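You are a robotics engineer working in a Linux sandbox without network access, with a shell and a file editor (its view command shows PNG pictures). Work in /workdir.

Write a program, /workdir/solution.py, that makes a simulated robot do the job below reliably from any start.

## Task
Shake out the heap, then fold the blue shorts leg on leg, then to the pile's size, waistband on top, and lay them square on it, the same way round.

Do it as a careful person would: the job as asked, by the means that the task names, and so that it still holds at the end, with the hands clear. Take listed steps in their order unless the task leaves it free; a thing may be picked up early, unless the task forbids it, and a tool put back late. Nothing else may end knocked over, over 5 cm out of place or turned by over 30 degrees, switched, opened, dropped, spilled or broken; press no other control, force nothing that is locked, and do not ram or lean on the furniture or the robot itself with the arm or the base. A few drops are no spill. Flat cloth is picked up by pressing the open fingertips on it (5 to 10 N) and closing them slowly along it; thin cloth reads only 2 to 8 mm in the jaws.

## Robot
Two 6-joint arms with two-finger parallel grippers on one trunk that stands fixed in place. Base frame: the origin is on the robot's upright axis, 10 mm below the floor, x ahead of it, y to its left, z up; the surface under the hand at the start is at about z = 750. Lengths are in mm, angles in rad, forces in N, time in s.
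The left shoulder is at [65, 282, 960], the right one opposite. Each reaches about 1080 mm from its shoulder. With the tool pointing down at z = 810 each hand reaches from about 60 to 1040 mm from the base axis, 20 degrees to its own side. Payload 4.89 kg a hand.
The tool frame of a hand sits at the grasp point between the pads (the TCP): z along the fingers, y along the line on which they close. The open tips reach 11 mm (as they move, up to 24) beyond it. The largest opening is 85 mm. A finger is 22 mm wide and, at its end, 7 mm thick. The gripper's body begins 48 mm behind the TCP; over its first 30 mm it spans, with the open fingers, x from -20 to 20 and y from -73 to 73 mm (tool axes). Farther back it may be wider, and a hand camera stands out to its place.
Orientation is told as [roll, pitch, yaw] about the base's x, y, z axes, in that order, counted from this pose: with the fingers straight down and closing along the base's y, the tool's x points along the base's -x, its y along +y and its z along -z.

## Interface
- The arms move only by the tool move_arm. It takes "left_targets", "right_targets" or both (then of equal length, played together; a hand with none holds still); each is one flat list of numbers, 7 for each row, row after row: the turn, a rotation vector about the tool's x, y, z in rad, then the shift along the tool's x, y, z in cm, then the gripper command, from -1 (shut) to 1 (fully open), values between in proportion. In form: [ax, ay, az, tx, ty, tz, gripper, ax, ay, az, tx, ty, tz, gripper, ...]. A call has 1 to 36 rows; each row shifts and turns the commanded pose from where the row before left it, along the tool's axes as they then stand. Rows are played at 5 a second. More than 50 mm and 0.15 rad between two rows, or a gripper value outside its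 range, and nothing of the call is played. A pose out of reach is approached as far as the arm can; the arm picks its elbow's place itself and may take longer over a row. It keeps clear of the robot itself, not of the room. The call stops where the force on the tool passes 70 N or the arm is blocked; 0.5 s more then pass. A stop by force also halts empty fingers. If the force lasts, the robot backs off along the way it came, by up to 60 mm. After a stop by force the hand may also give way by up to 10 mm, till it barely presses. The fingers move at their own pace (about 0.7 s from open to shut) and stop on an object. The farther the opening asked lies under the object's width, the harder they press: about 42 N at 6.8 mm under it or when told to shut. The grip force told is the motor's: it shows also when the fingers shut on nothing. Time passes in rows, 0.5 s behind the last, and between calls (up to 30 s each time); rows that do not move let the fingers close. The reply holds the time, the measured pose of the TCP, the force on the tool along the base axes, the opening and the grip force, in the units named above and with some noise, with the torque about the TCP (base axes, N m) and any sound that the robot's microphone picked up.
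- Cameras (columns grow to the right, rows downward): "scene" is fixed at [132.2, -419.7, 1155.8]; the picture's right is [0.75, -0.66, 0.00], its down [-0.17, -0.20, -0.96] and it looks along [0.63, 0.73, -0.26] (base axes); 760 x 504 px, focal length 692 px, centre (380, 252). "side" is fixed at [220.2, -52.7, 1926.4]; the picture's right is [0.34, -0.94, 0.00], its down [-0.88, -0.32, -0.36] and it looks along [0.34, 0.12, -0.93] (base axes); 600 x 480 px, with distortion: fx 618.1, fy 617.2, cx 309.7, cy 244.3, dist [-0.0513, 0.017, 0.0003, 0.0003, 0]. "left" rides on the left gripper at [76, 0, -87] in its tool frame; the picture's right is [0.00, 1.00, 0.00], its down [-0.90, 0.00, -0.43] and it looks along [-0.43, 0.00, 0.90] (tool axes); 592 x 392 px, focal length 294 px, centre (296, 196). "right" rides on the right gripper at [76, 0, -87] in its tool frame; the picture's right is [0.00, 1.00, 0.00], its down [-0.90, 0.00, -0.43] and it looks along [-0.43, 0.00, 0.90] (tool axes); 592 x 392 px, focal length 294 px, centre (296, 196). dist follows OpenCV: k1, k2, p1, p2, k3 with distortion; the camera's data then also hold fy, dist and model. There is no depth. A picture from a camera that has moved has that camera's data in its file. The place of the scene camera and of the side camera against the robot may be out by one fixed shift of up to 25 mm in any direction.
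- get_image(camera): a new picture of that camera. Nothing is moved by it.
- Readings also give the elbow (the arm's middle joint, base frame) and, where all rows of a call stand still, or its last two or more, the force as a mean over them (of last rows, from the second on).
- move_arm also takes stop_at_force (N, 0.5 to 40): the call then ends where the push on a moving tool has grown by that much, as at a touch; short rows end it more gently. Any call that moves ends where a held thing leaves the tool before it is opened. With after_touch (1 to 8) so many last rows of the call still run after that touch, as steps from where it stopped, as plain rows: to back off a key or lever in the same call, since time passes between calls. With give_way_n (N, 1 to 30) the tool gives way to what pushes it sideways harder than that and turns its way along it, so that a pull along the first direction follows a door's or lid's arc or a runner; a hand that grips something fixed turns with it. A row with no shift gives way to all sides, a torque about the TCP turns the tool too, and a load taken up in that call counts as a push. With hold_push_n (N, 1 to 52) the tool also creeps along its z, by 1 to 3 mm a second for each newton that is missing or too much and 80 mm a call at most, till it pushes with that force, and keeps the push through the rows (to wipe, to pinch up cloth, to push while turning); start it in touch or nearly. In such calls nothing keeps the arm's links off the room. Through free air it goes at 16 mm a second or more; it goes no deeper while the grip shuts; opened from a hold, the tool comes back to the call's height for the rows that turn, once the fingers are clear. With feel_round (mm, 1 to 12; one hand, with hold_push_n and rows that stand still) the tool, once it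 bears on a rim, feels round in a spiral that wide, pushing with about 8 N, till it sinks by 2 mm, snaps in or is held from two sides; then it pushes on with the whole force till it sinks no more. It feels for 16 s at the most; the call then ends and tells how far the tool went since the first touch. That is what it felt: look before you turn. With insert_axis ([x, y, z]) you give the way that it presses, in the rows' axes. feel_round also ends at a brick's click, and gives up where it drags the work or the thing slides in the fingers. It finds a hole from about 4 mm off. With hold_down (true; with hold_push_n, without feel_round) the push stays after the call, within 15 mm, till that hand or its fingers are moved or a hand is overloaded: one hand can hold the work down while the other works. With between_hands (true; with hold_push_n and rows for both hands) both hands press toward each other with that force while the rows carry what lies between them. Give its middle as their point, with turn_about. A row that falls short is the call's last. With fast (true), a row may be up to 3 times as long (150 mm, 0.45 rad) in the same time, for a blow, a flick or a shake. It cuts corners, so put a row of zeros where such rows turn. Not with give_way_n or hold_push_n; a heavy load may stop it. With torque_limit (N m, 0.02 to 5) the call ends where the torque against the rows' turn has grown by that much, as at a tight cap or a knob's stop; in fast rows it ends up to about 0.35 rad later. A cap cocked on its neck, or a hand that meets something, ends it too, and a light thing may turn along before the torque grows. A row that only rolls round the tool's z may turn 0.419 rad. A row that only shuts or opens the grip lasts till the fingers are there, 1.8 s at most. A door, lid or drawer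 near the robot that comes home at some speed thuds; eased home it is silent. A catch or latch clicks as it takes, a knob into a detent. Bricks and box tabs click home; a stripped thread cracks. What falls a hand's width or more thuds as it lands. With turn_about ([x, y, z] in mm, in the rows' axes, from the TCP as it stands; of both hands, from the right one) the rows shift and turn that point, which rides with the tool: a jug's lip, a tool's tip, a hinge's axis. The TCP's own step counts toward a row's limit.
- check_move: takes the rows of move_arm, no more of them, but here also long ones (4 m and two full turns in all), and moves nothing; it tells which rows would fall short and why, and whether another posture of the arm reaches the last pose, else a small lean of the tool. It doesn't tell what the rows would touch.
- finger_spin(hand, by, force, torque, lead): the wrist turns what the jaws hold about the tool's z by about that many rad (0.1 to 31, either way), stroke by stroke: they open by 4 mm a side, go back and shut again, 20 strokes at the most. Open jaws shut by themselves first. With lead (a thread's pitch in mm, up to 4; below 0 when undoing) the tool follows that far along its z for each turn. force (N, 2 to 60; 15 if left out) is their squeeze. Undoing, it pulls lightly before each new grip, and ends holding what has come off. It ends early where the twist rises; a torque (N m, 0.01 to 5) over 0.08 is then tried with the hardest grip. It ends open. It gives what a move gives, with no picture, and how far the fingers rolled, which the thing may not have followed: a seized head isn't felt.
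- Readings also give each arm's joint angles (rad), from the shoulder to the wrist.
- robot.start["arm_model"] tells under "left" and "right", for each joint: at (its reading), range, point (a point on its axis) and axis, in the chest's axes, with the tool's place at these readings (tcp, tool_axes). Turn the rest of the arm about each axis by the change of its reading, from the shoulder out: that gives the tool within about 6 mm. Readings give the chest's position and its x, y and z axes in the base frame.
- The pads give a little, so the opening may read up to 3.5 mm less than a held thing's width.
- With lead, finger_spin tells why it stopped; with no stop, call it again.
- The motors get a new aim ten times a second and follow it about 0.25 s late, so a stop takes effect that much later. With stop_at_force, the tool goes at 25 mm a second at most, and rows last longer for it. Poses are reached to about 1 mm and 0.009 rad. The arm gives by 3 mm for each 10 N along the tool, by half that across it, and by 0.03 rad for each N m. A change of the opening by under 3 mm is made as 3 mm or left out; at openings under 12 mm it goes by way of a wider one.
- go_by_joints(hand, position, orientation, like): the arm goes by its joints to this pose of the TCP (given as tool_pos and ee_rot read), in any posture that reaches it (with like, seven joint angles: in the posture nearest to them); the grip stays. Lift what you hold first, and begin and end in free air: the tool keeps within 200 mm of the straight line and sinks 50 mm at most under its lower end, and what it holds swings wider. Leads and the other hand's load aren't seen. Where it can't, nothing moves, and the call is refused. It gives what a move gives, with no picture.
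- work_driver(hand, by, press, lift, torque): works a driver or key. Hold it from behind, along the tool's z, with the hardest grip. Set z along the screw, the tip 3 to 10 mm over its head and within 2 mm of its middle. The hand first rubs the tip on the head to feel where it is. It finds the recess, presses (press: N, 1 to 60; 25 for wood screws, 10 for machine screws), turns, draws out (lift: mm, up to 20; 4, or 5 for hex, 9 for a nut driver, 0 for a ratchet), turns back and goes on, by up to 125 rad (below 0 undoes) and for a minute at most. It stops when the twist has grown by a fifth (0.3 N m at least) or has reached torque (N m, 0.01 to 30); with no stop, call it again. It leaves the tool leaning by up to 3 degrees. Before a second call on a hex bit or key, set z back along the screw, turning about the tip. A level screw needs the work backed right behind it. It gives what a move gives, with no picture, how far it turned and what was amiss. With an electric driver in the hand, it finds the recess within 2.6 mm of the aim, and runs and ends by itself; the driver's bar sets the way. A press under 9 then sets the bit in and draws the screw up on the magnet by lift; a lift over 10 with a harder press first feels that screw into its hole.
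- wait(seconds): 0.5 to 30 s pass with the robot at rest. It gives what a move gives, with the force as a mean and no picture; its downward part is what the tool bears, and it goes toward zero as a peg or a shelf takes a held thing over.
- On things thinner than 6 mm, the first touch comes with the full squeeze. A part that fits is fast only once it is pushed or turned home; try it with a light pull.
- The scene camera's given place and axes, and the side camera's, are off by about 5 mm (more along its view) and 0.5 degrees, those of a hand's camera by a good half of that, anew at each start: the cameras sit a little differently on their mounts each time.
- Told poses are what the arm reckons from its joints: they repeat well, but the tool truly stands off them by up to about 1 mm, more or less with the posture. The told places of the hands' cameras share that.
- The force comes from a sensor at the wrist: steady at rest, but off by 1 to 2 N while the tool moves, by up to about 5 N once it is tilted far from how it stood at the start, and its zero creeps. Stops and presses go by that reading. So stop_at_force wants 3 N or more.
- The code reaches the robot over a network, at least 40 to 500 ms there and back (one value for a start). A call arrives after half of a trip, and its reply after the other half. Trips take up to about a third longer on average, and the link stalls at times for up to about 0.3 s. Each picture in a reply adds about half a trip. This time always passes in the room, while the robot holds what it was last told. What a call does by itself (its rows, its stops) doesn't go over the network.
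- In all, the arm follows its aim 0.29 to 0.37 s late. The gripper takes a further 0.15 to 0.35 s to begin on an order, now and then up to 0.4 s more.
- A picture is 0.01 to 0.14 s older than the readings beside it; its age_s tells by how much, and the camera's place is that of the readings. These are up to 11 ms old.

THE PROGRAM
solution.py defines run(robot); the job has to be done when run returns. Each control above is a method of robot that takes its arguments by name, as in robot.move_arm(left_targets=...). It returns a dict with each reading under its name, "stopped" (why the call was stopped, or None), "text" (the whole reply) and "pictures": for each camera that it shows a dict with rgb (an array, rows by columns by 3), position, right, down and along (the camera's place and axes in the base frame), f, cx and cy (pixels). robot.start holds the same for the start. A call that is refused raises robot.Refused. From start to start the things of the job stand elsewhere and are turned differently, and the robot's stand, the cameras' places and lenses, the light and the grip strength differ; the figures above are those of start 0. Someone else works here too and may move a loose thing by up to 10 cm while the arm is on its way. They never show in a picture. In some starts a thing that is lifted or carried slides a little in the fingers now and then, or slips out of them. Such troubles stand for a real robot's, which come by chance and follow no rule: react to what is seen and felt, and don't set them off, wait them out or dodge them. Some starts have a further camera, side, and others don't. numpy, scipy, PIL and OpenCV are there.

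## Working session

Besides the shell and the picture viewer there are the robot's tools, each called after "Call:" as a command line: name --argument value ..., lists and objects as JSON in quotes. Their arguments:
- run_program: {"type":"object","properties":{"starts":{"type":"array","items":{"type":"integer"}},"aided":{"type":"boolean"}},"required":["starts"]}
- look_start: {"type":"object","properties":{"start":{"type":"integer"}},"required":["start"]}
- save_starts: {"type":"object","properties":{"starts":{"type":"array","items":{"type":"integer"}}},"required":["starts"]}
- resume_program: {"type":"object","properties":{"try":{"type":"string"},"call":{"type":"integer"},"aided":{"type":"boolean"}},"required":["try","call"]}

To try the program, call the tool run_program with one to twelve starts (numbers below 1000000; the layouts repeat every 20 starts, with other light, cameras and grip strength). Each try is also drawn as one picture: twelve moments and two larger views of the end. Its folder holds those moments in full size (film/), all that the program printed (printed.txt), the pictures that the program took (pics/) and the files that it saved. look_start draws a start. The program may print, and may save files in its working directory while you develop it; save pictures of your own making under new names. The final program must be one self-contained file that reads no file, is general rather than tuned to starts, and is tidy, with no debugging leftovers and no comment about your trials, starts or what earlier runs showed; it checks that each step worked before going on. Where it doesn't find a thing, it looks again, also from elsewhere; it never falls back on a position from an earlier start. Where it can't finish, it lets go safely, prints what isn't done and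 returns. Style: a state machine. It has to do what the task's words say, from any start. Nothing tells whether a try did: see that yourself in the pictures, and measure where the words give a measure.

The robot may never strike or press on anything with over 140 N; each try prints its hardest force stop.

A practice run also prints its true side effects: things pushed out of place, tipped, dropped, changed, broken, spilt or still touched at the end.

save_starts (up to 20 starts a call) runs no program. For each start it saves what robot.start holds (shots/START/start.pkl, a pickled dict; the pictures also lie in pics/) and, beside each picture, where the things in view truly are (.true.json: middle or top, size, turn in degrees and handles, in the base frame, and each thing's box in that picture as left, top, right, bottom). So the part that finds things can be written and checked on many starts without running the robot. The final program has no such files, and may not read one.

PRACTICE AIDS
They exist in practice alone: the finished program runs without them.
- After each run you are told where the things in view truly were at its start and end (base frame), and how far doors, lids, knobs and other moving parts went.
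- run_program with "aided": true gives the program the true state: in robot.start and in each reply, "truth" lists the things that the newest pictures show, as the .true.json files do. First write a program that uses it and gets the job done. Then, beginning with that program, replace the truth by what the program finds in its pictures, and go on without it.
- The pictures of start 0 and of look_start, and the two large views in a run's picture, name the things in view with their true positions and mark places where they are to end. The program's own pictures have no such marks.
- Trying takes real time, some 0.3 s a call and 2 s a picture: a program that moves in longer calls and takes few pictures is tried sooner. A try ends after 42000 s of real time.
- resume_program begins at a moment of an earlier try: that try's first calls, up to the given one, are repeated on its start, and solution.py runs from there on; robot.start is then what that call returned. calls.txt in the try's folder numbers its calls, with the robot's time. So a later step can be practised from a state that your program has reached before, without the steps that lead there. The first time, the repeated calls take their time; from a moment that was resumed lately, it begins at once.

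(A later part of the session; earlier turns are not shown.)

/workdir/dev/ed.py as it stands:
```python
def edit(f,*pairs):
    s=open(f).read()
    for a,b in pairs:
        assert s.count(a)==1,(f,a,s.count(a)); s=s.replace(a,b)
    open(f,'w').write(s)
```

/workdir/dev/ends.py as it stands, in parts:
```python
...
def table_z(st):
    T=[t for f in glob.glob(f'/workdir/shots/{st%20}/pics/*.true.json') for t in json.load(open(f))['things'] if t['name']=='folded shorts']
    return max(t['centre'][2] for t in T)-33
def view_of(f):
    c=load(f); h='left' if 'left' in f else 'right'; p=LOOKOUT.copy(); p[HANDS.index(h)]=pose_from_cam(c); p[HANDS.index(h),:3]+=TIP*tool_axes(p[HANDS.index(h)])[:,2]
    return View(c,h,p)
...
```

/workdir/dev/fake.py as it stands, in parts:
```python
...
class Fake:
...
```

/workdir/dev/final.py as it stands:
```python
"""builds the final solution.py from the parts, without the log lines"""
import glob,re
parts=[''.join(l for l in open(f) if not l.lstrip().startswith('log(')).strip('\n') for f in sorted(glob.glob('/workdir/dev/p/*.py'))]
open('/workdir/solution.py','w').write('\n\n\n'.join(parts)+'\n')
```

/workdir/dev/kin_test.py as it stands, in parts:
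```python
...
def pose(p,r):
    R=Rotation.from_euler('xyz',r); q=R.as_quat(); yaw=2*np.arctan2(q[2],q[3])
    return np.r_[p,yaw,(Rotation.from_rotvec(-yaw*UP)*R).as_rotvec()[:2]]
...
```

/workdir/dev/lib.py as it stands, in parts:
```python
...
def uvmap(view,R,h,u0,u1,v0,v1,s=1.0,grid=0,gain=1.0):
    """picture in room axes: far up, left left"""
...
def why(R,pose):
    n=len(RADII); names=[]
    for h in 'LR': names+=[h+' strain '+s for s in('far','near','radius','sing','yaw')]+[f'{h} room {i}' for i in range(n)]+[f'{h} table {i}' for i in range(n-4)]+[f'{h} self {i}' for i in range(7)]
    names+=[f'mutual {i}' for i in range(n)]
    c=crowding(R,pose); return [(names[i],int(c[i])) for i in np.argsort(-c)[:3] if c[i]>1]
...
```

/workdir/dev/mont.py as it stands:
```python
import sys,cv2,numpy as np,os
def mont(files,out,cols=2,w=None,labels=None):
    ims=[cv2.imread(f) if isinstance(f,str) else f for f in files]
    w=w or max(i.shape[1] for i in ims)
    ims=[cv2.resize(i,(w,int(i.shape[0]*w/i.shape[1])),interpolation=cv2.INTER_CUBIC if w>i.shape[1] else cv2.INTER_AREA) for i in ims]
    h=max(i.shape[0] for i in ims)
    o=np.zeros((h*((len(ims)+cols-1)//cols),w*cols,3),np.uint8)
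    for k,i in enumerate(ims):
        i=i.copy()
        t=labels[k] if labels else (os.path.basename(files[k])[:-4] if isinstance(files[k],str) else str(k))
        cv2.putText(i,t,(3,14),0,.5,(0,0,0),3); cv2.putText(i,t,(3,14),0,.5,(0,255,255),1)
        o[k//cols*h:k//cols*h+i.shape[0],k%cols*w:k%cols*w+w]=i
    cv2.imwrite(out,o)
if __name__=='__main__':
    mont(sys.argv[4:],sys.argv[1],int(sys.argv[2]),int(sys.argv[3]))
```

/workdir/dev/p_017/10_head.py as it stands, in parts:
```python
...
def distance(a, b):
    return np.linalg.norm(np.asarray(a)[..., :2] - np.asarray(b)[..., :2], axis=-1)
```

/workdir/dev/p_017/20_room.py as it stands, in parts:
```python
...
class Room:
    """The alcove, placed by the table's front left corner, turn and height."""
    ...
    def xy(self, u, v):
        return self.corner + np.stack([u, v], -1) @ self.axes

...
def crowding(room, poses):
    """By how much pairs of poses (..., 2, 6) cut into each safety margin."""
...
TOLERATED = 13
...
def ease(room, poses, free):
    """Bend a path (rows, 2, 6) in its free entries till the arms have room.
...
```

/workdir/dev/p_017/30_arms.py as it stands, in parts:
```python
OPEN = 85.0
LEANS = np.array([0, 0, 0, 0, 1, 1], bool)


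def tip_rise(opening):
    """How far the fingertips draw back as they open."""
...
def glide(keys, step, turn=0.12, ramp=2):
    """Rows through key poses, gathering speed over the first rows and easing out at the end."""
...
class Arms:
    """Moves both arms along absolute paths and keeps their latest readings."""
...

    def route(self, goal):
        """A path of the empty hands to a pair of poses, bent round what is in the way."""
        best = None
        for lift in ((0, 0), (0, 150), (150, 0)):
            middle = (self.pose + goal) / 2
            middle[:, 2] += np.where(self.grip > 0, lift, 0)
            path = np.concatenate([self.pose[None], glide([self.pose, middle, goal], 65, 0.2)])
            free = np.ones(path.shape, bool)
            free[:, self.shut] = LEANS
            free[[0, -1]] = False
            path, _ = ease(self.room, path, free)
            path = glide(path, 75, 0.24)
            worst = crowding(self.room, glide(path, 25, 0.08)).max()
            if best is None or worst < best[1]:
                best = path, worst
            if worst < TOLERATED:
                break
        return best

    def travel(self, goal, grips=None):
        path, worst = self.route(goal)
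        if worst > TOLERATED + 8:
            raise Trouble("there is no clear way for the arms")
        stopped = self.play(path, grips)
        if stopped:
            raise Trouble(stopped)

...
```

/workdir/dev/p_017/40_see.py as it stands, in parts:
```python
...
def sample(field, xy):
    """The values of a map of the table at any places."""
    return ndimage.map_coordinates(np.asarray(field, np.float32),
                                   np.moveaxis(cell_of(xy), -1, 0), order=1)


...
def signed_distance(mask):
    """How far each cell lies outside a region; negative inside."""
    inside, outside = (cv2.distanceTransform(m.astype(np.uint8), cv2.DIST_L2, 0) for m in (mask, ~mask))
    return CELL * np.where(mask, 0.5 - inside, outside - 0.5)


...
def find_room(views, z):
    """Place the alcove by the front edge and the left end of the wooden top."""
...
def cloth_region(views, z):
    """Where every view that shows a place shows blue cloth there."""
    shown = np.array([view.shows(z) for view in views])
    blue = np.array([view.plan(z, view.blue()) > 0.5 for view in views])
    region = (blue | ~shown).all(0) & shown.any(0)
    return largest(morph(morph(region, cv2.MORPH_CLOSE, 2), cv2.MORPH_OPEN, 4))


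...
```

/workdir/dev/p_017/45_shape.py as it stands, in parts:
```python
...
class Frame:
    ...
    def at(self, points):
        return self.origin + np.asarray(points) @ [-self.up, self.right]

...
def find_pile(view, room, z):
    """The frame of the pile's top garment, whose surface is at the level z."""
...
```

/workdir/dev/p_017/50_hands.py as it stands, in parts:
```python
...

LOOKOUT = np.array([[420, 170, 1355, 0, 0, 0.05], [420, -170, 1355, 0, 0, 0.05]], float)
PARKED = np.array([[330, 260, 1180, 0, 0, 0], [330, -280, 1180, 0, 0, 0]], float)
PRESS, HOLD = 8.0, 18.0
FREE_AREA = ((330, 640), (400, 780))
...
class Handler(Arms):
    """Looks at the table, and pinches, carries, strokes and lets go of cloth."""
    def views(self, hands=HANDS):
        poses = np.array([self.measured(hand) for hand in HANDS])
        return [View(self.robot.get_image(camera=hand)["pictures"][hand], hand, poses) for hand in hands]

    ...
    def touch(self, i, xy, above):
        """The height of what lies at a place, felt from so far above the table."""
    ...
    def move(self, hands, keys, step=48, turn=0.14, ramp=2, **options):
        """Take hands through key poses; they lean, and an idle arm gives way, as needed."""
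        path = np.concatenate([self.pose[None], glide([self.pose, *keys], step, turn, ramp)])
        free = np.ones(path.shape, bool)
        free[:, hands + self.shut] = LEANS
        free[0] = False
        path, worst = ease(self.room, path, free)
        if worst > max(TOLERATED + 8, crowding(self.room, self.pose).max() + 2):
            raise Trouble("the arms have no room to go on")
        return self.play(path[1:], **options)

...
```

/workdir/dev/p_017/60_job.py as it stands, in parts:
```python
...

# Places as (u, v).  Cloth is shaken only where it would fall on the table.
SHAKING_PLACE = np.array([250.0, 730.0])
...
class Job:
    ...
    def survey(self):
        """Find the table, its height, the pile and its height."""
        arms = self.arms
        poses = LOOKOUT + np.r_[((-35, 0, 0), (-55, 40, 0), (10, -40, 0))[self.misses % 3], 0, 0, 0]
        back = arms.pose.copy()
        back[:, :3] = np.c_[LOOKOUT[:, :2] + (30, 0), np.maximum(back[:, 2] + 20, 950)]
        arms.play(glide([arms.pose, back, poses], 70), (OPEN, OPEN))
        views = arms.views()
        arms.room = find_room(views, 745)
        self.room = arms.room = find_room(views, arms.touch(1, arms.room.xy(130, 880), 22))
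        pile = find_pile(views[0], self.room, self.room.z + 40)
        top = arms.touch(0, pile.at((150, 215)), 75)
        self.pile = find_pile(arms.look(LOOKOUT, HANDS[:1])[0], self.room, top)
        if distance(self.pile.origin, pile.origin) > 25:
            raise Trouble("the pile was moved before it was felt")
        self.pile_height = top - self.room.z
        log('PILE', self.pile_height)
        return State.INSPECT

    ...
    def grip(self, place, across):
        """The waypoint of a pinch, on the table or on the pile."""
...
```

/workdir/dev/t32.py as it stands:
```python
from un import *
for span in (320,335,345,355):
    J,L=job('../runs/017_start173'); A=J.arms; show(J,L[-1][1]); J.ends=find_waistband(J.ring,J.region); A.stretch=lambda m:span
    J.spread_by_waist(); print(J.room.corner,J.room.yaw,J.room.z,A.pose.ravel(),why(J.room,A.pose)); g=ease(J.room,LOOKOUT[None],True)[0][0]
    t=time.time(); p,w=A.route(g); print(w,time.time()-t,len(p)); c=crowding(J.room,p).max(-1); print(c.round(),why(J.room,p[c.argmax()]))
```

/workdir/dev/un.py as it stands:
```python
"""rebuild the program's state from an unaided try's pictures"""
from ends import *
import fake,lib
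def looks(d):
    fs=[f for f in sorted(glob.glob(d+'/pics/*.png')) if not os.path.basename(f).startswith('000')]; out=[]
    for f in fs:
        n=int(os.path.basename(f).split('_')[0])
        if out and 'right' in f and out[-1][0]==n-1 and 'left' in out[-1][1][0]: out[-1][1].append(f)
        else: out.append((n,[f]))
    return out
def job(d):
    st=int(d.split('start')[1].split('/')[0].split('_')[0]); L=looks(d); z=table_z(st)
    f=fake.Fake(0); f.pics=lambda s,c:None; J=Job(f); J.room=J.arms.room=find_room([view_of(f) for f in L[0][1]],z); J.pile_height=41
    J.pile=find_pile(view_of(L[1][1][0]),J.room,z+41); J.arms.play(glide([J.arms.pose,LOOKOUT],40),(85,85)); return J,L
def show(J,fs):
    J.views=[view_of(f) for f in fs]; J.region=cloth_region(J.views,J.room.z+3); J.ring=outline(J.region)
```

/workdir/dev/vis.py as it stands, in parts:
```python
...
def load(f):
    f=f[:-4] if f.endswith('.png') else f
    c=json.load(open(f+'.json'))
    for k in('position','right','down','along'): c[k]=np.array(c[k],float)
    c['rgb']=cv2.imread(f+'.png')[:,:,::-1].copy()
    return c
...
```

```bash
cd /workdir/dev; cat > t33.py <<'EOF'
"""collect route problems from the t13 scenarios"""
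import sys,lib,pickle
P=[]; r=lib.Arms.route
def spy(s,g):
    P.append((s.room.corner,s.room.yaw,s.room.z,s.pose.copy(),s.grip.copy(),g.copy())); return r(s,g)
lib.Arms.route=spy
lg=lib.Handler.let_go
def lg2(s,*a,**k):
    lg(s,*a,**k)
    if not s.shut: P.append((s.room.corner,s.room.yaw,s.room.z,s.pose.copy(),s.grip.copy(),lib.ease(s.room,lib.LOOKOUT[None],True)[0][0]))
lib.Handler.let_go=lg2
k=sys.argv[1]; sys.argv=['x','touch,trail,waist,hems,smooth,pile']+[str(i) for i in range(int(k),20,2)]
exec(open('t13.py').read()); pickle.dump(P,open('routes%s.pkl'%sys.argv[2],'wb'))
EOF
cat > t34.py <<'EOF'
from lib import *
import fake
A=Arms(fake.Fake(0)); out=[]
for c,y,z,p,g,goal in pickle.load(open('routes%s.pkl'%sys.argv[1],'rb')):
    A.room=Room(c,y,z); A.pose=p; A.grip=g; t=time.time(); path,w=A.route(goal); out.append((w,time.time()-t,len(path)))
    if w>15: f=glide(path,25,.08); k=crowding(A.room,f).max(-1).argmax(); print(int(w),k,len(f),why(A.room,f[k])[:1],end=';')
o=np.array(out); print('\n',len(o),np.histogram(o[:,0],[0,2,6,10,13,16,19,21,99])[0],'time',o[:,1].mean().round(2),o[:,1].max().round(2),'rows',o[:,2].mean())
EOF
export OMP_NUM_THREADS=1; python3 t33.py 0 >/dev/null & python3 t33.py 1 > /dev/null; wait; python3 t34.py 0 > /tmp/a.txt & python3 t34.py 1; wait; cat /tmp/a.txt
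```

```text
15 7 32 [('L room 22', 15)];15 7 32 [('L room 22', 15)];18 8 27 [('R room 22', 18)];16 7 31 [('L room 22', 16)];16 7 32 [('L room 22', 16)];16 7 32 [('L room 22', 16)];15 7 32 [('L room 22', 15)];15 7 32 [('L room 22', 15)];18 7 32 [('L room 22', 18)];18 7 32 [('L room 22', 18)];
 531 [341  69  87  22   6   6   0   0] time 0.05 0.47 rows 9.431261770244822
15 7 32 [('L room 22', 15)];15 7 32 [('L room 22', 15)];18 8 27 [('R room 22', 18)];18 8 27 [('R room 22', 18)];18 7 32 [('L room 22', 18)];18 7 32 [('L room 22', 18)];18 8 27 [('R room 22', 18)];18 8 27 [('R room 22', 18)];15 7 32 [('L room 22', 15)];15 7 32 [('L room 22', 15)];
 530 [328  82  71  35   8   6   0   0] time 0.04 0.49 rows 9.20188679245283
```

```bash
cd /workdir/dev; cat > /tmp/e.py <<'EOF'
s=open('p/30_arms.py').read(); a=s.index('    def route(self'); b=s.index('    def travel(self')
new='''    def route(self, goal):
        """A path of the empty hands to a pair of poses, bent round what is in the way."""
        halfway, empty, best = (self.pose + goal) / 2, self.grip[:, None] > 0, (None, np.inf)
        detours = np.zeros((4, 2, 6))
        detours[1, :, :3] = (PARKED - halfway)[:, :3]
        detours[2, 0, 2] = detours[3, 1, 2] = 150
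        for detour in detours:
            keys = [self.pose, halfway + empty * detour, goal]
            for step in (65, 35):
                keys = np.concatenate([self.pose[None], glide(keys, step, step / 325)])
                free = np.ones(keys.shape, bool)
                free[:, self.shut] = LEANS
                free[[0, -1]] = False
                keys, _ = ease(self.room, keys, free)
                path = glide(keys, 75, 0.24)
                worst = crowding(self.room, glide(path, 25, 0.08)).max()
                best = min(best, (path, worst), key=lambda way: way[1])
                if worst < TOLERATED:
                    return best
        return best

'''
s=s[:a]+new+s[b:]
s=s.replace('''LEANS = np.array([0, 0, 0, 0, 1, 1], bool)
''','''LEANS = np.array([0, 0, 0, 0, 1, 1], bool)
LOOKOUT = np.array([[420, 170, 1355, 0, 0, 0.05], [420, -170, 1355, 0, 0, 0.05]], float)
PARKED = np.array([[330, 260, 1180, 0, 0, 0], [330, -280, 1180, 0, 0, 0]], float)
''')
open('p/30_arms.py','w').write(s)
from ed import edit
edit('p/50_hands.py',('''LOOKOUT = np.array([[420, 170, 1355, 0, 0, 0.05], [420, -170, 1355, 0, 0, 0.05]], float)
PARKED = np.array([[330, 260, 1180, 0, 0, 0], [330, -280, 1180, 0, 0, 0]], float)
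''',''))
EOF
PYTHONPATH=. python3 /tmp/e.py; export OMP_NUM_THREADS=1; sed -i 's/if w>15/if w>12.5/' t34.py; python3 t34.py 0 > /tmp/a.txt & python3 t34.py 1; wait; cat /tmp/a.txt; python3 t32.py
```

```text
12 15 23 [('mutual 27', 12)];
 531 [341  81  90  19   0   0   0   0] time 0.04 0.32 rows 9.386064030131827
12 8 28 [('L room 22', 12)];12 8 28 [('L room 22', 12)];
 530 [328  88  79  35   0   0   0   0] time 0.04 0.29 rows 9.186792452830188
[204. 578.] 2.7755575615628914e-16 743.0 [ 789.    -11.    845.      1.57    0.22    0.19  789.   -323.    845.      1.57    0.5    -0.01] []
6.282009882983985 0.2697489261627197 10
[0. 0. 0. 0. 0. 0. 0. 0. 0. 0.] []
[204. 578.] 2.7755575615628914e-16 743.0 [ 789.     -3.5   845.      1.57    0.23    0.19  789.   -330.5   845.      1.57    0.5    -0.  ] []
6.084220102864776 0.28023624420166016 10
[0. 1. 0. 0. 0. 0. 0. 0. 0. 0.] []
[204. 578.] 2.7755575615628914e-16 743.0 [ 789.      1.5   845.      1.57    0.23    0.17  789.   -335.5   845.      1.57    0.5    -0.01] []
6.992684624862079 0.28954291343688965 11
[0. 1. 0. 5. 0. 0. 0. 0. 0. 0. 0.] [('R room 22', 4), ('L room 22', 2)]
[204. 578.] 2.7755575615628914e-16 743.0 [ 789.      6.5   845.      1.57    0.24    0.17  789.   -340.5   845.      1.57    0.5     0.01] []
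6.697974208004993 0.26062583923339844 11
[0. 1. 0. 5. 0. 0. 0. 0. 0. 0. 0.] [('R room 22', 4), ('L room 22', 2)]
```

```bash
cd /workdir/dev; cat > /tmp/e.py <<'EOF'
from ed import edit
edit('p/30_arms.py',('''    def travel(self, goal, grips=None):
        path, worst = self.route(goal)
        if worst > TOLERATED + 8:
''','''    def too_tight(self, cut):
        """Whether a move would cut too deep into the margins, and deeper than the arms do now."""
        return cut > max(TOLERATED + 8, crowding(self.room, self.pose).max() + 2)

    def travel(self, goal, grips=None):
        path, worst = self.route(goal)
        if self.too_tight(worst):
'''))
edit('p/50_hands.py',('if worst > max(TOLERATED + 8, crowding(self.room, self.pose).max() + 2):','if self.too_tight(worst):'))
EOF
PYTHONPATH=. python3 /tmp/e.py
cat > t35.py <<'EOF'
"""from perturbed working poses home"""
from lib import *
import fake
A=Arms(fake.Fake(0)); out=[]; rng=np.random.default_rng(int(sys.argv[1]))
for c,y,z,p,g,goal in pickle.load(open('routes%s.pkl'%sys.argv[1],'rb')):
  for q in (p,goal):
    if q[:,2].min()>1100: continue
    q=q+rng.normal(size=(2,6))*(30,30,20,.5,.1,.1); q[:,2]=np.maximum(q[:,2],z+60)
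    A.room=Room(c,y,z); q,w=ease(A.room,q[None],LEANS)
    if w>25: continue
    A.pose=q[0]; A.grip=np.array([60.,60]); t=time.time(); path,w=A.route(ease(A.room,LOOKOUT[None],True)[0][0]); out.append((w,time.time()-t,len(path)))
    if A.too_tight(w): f=glide(path,25,.08); k=crowding(A.room,f).max(-1).argmax(); print(int(w),k,len(f),why(A.room,f[k])[:1],why(A.room,q[0]),q.ravel())
o=np.array(out); print('\n',len(o),np.histogram(o[:,0],[0,2,6,10,13,16,19,21,99])[0],'time',o[:,1].mean().round(2),o[:,1].max().round(2),'rows',o[:,2].mean())
EOF
export OMP_NUM_THREADS=1; python3 t35.py 0 > /tmp/a.txt & python3 t35.py 1; wait; cat /tmp/a.txt
cat > story.py <<'EOF'
"""story.py OUT COLS W dir[:from:to]..: top views of all looks of unaided tries"""
from un import *
ims=[];lab=[]
for a in sys.argv[4:]:
    d,*r=a.split(':'); J,L=job(d)
    for n,fs in L[2:][slice(*map(int,r)) if r else slice(None)]:
        V=[view_of(f) for f in fs]; v=V[0]; high=v.origin[2]>1400
        I=[uvmap(x,J.room,3 if high else 50,*((-40,720,150,1150) if high or 'right' in fs[0] else (0,440,0,580)),s=2 if high else 1.2) for x in V]
        im=I[0]
        if len(I)>1: im[:,280:]=I[1][:,280:]
        ims.append(im); lab.append(d[-3:]+'/%d'%n)
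mont(ims,sys.argv[1],int(sys.argv[2]),int(sys.argv[3]),lab)
EOF
python3 story.py ../v/a.png 9 215 ../runs/017_start{163,167,171,174,173}
```

```text
 642 [350 115 126  51   0   0   0   0] time 0.05 0.36 rows 10.18380062305296

 638 [359 107 120  52   0   0   0   0] time 0.05 0.32 rows 9.987460815047022
```

View /workdir/v/a.png

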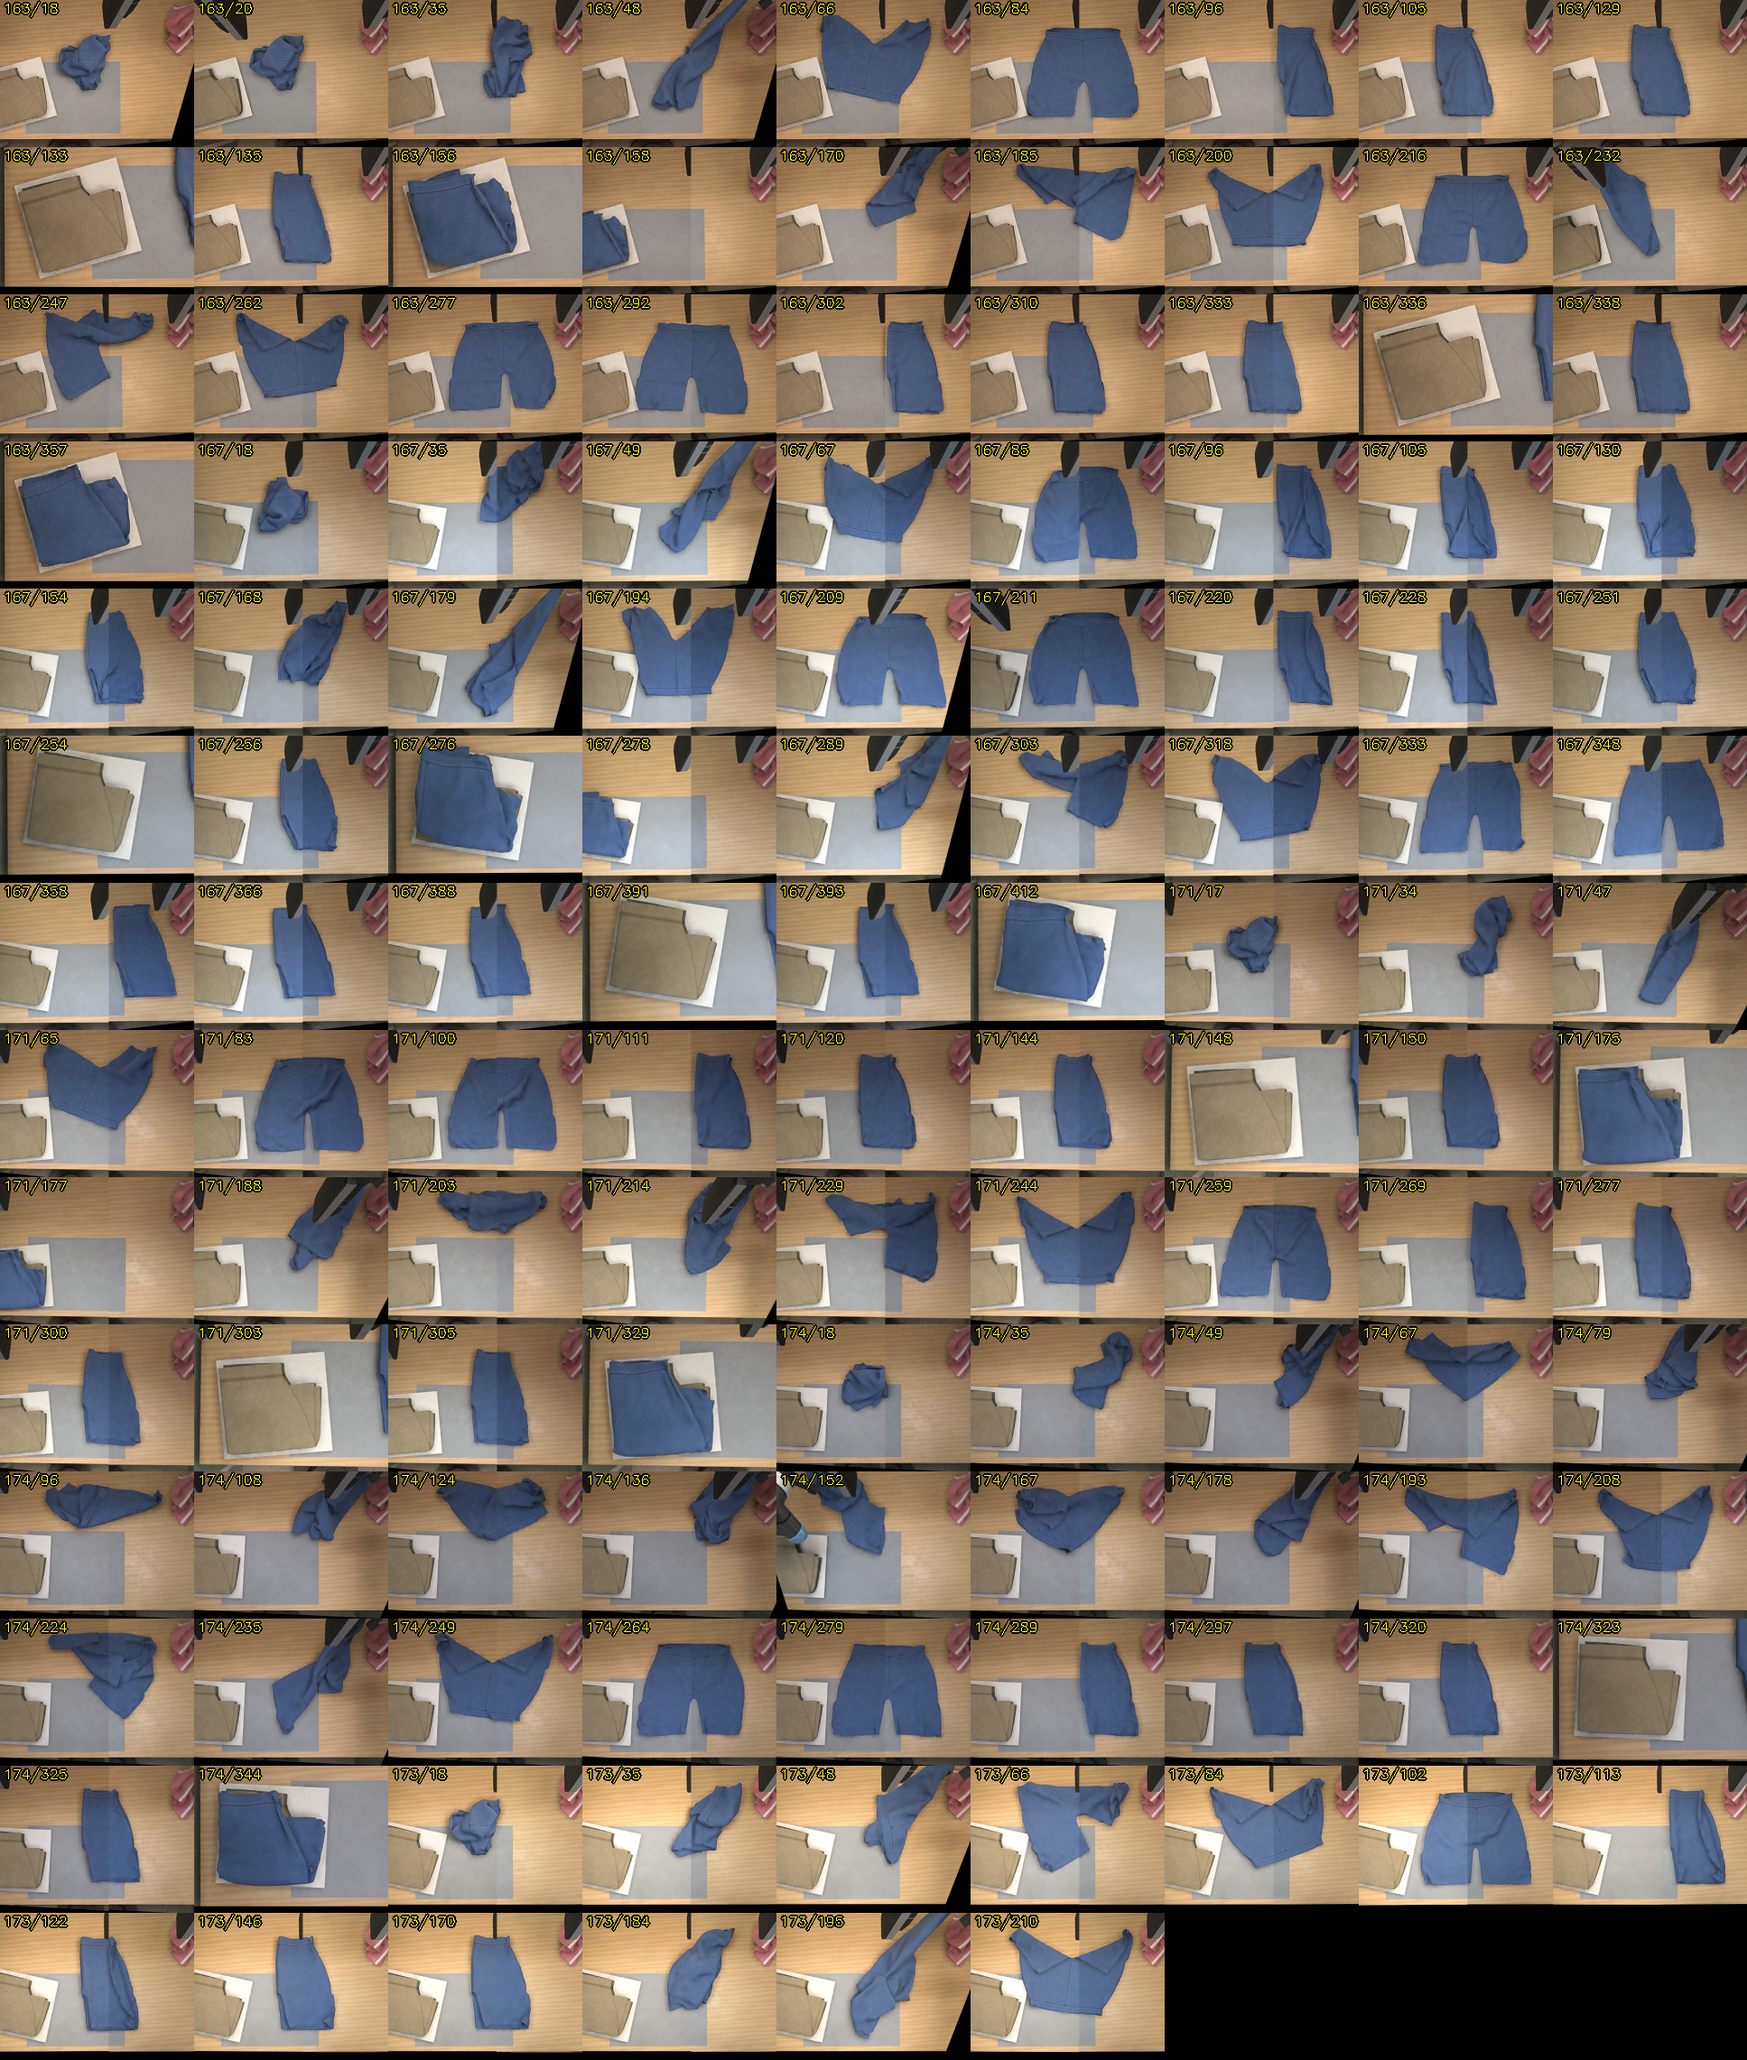

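```bash
cd /workdir/dev; cat > /tmp/e.py <<'EOF'
from ed import edit
edit('p/60_job.py',('''        arms.room = find_room(views, 745)
        self.room = arms.room = find_room(views, arms.touch(1, arms.room.xy(130, 880), 22))
        pile = find_pile(views[0], self.room, self.room.z + 40)
        top = arms.touch(0, pile.at((150, 215)), 75)
''','''        arms.room = find_room(views, TABLE_GUESS)
        places = arms.room.xy(*np.mgrid[130:400:60, 880:600:-60]).reshape(-1, 2)
        bare = sample(signed_distance(cloth_region(views, TABLE_GUESS)), places) > 80
        self.room = arms.room = find_room(views, arms.touch(1, places[np.argmax(bare)], 22))
        pile = find_pile(views[0], self.room, self.room.z + PILE_GUESS)
        top = arms.touch(0, pile.at((150, 215)), PILE_GUESS + 35)
'''),
('''# Places as (u, v).  Cloth''','''# Rough heights, good enough to see where to feel for the true ones.
TABLE_GUESS, PILE_GUESS = 745, 40
# Places as (u, v).  Cloth'''))
EOF
PYTHONPATH=. python3 /tmp/e.py; python3 final.py; cd ..
cat > dev/t36.py <<'EOF'
from un import *
for d in sorted(glob.glob('../runs/017_start*')):
    J,L=job(d); V=[view_of(f) for f in L[0][1]]; places = J.room.xy(*np.mgrid[130:400:60, 880:600:-60]).reshape(-1, 2)
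    st=int(d[-3:]); print(st,table_z(st),sample(signed_distance(cloth_region(V, 745)), places)[:3].round(), distance(J.pile.origin,find_pile(V[0],J.room,J.room.z+40).origin).round())
print([table_z(k) for k in range(20)])
EOF
cd dev; python3 t36.py; cd ..; timeout 100 python3 -u dev/fake.py 121 runs/014_start121/look01.pkl $(ls runs/014_start121/look{01,02,03,04,05,07,08,17,18,20,21,22,23}.pkl) 2>&1 | head -2
cp -r dev/p dev/p_018
```

```text
161 742.0 [273. 226. 186.] 1.0
163 748.0 [269. 220. 176.] 3.0
165 742.0 [264. 226. 190.] 0.0
167 742.0 [260. 221. 188.] 1.0
169 743.0 [260. 212. 170.] 1.0
170 737.0 [251. 204. 164.] 1.0
171 740.0 [257. 208. 166.] 0.0
173 743.0 [261. 212. 170.] 1.0
174 731.0 [264. 227. 190.] 1.0
175 735.0 [257. 219. 190.] 1.0
177 746.0 [269. 229. 194.] 1.0
179 734.0 [258. 210. 169.] 1.0
[750.0, 742.0, 734.0, 748.0, 736.0, 742.0, 749.0, 742.0, 733.0, 743.0, 737.0, 740.0, 738.0, 743.0, 731.0, 735.0, 746.0, 746.0, 742.0, 734.0]
Folding the shorts anew: they are not of its size.
Trying again at 321 s: the arms have no room for the move.
```

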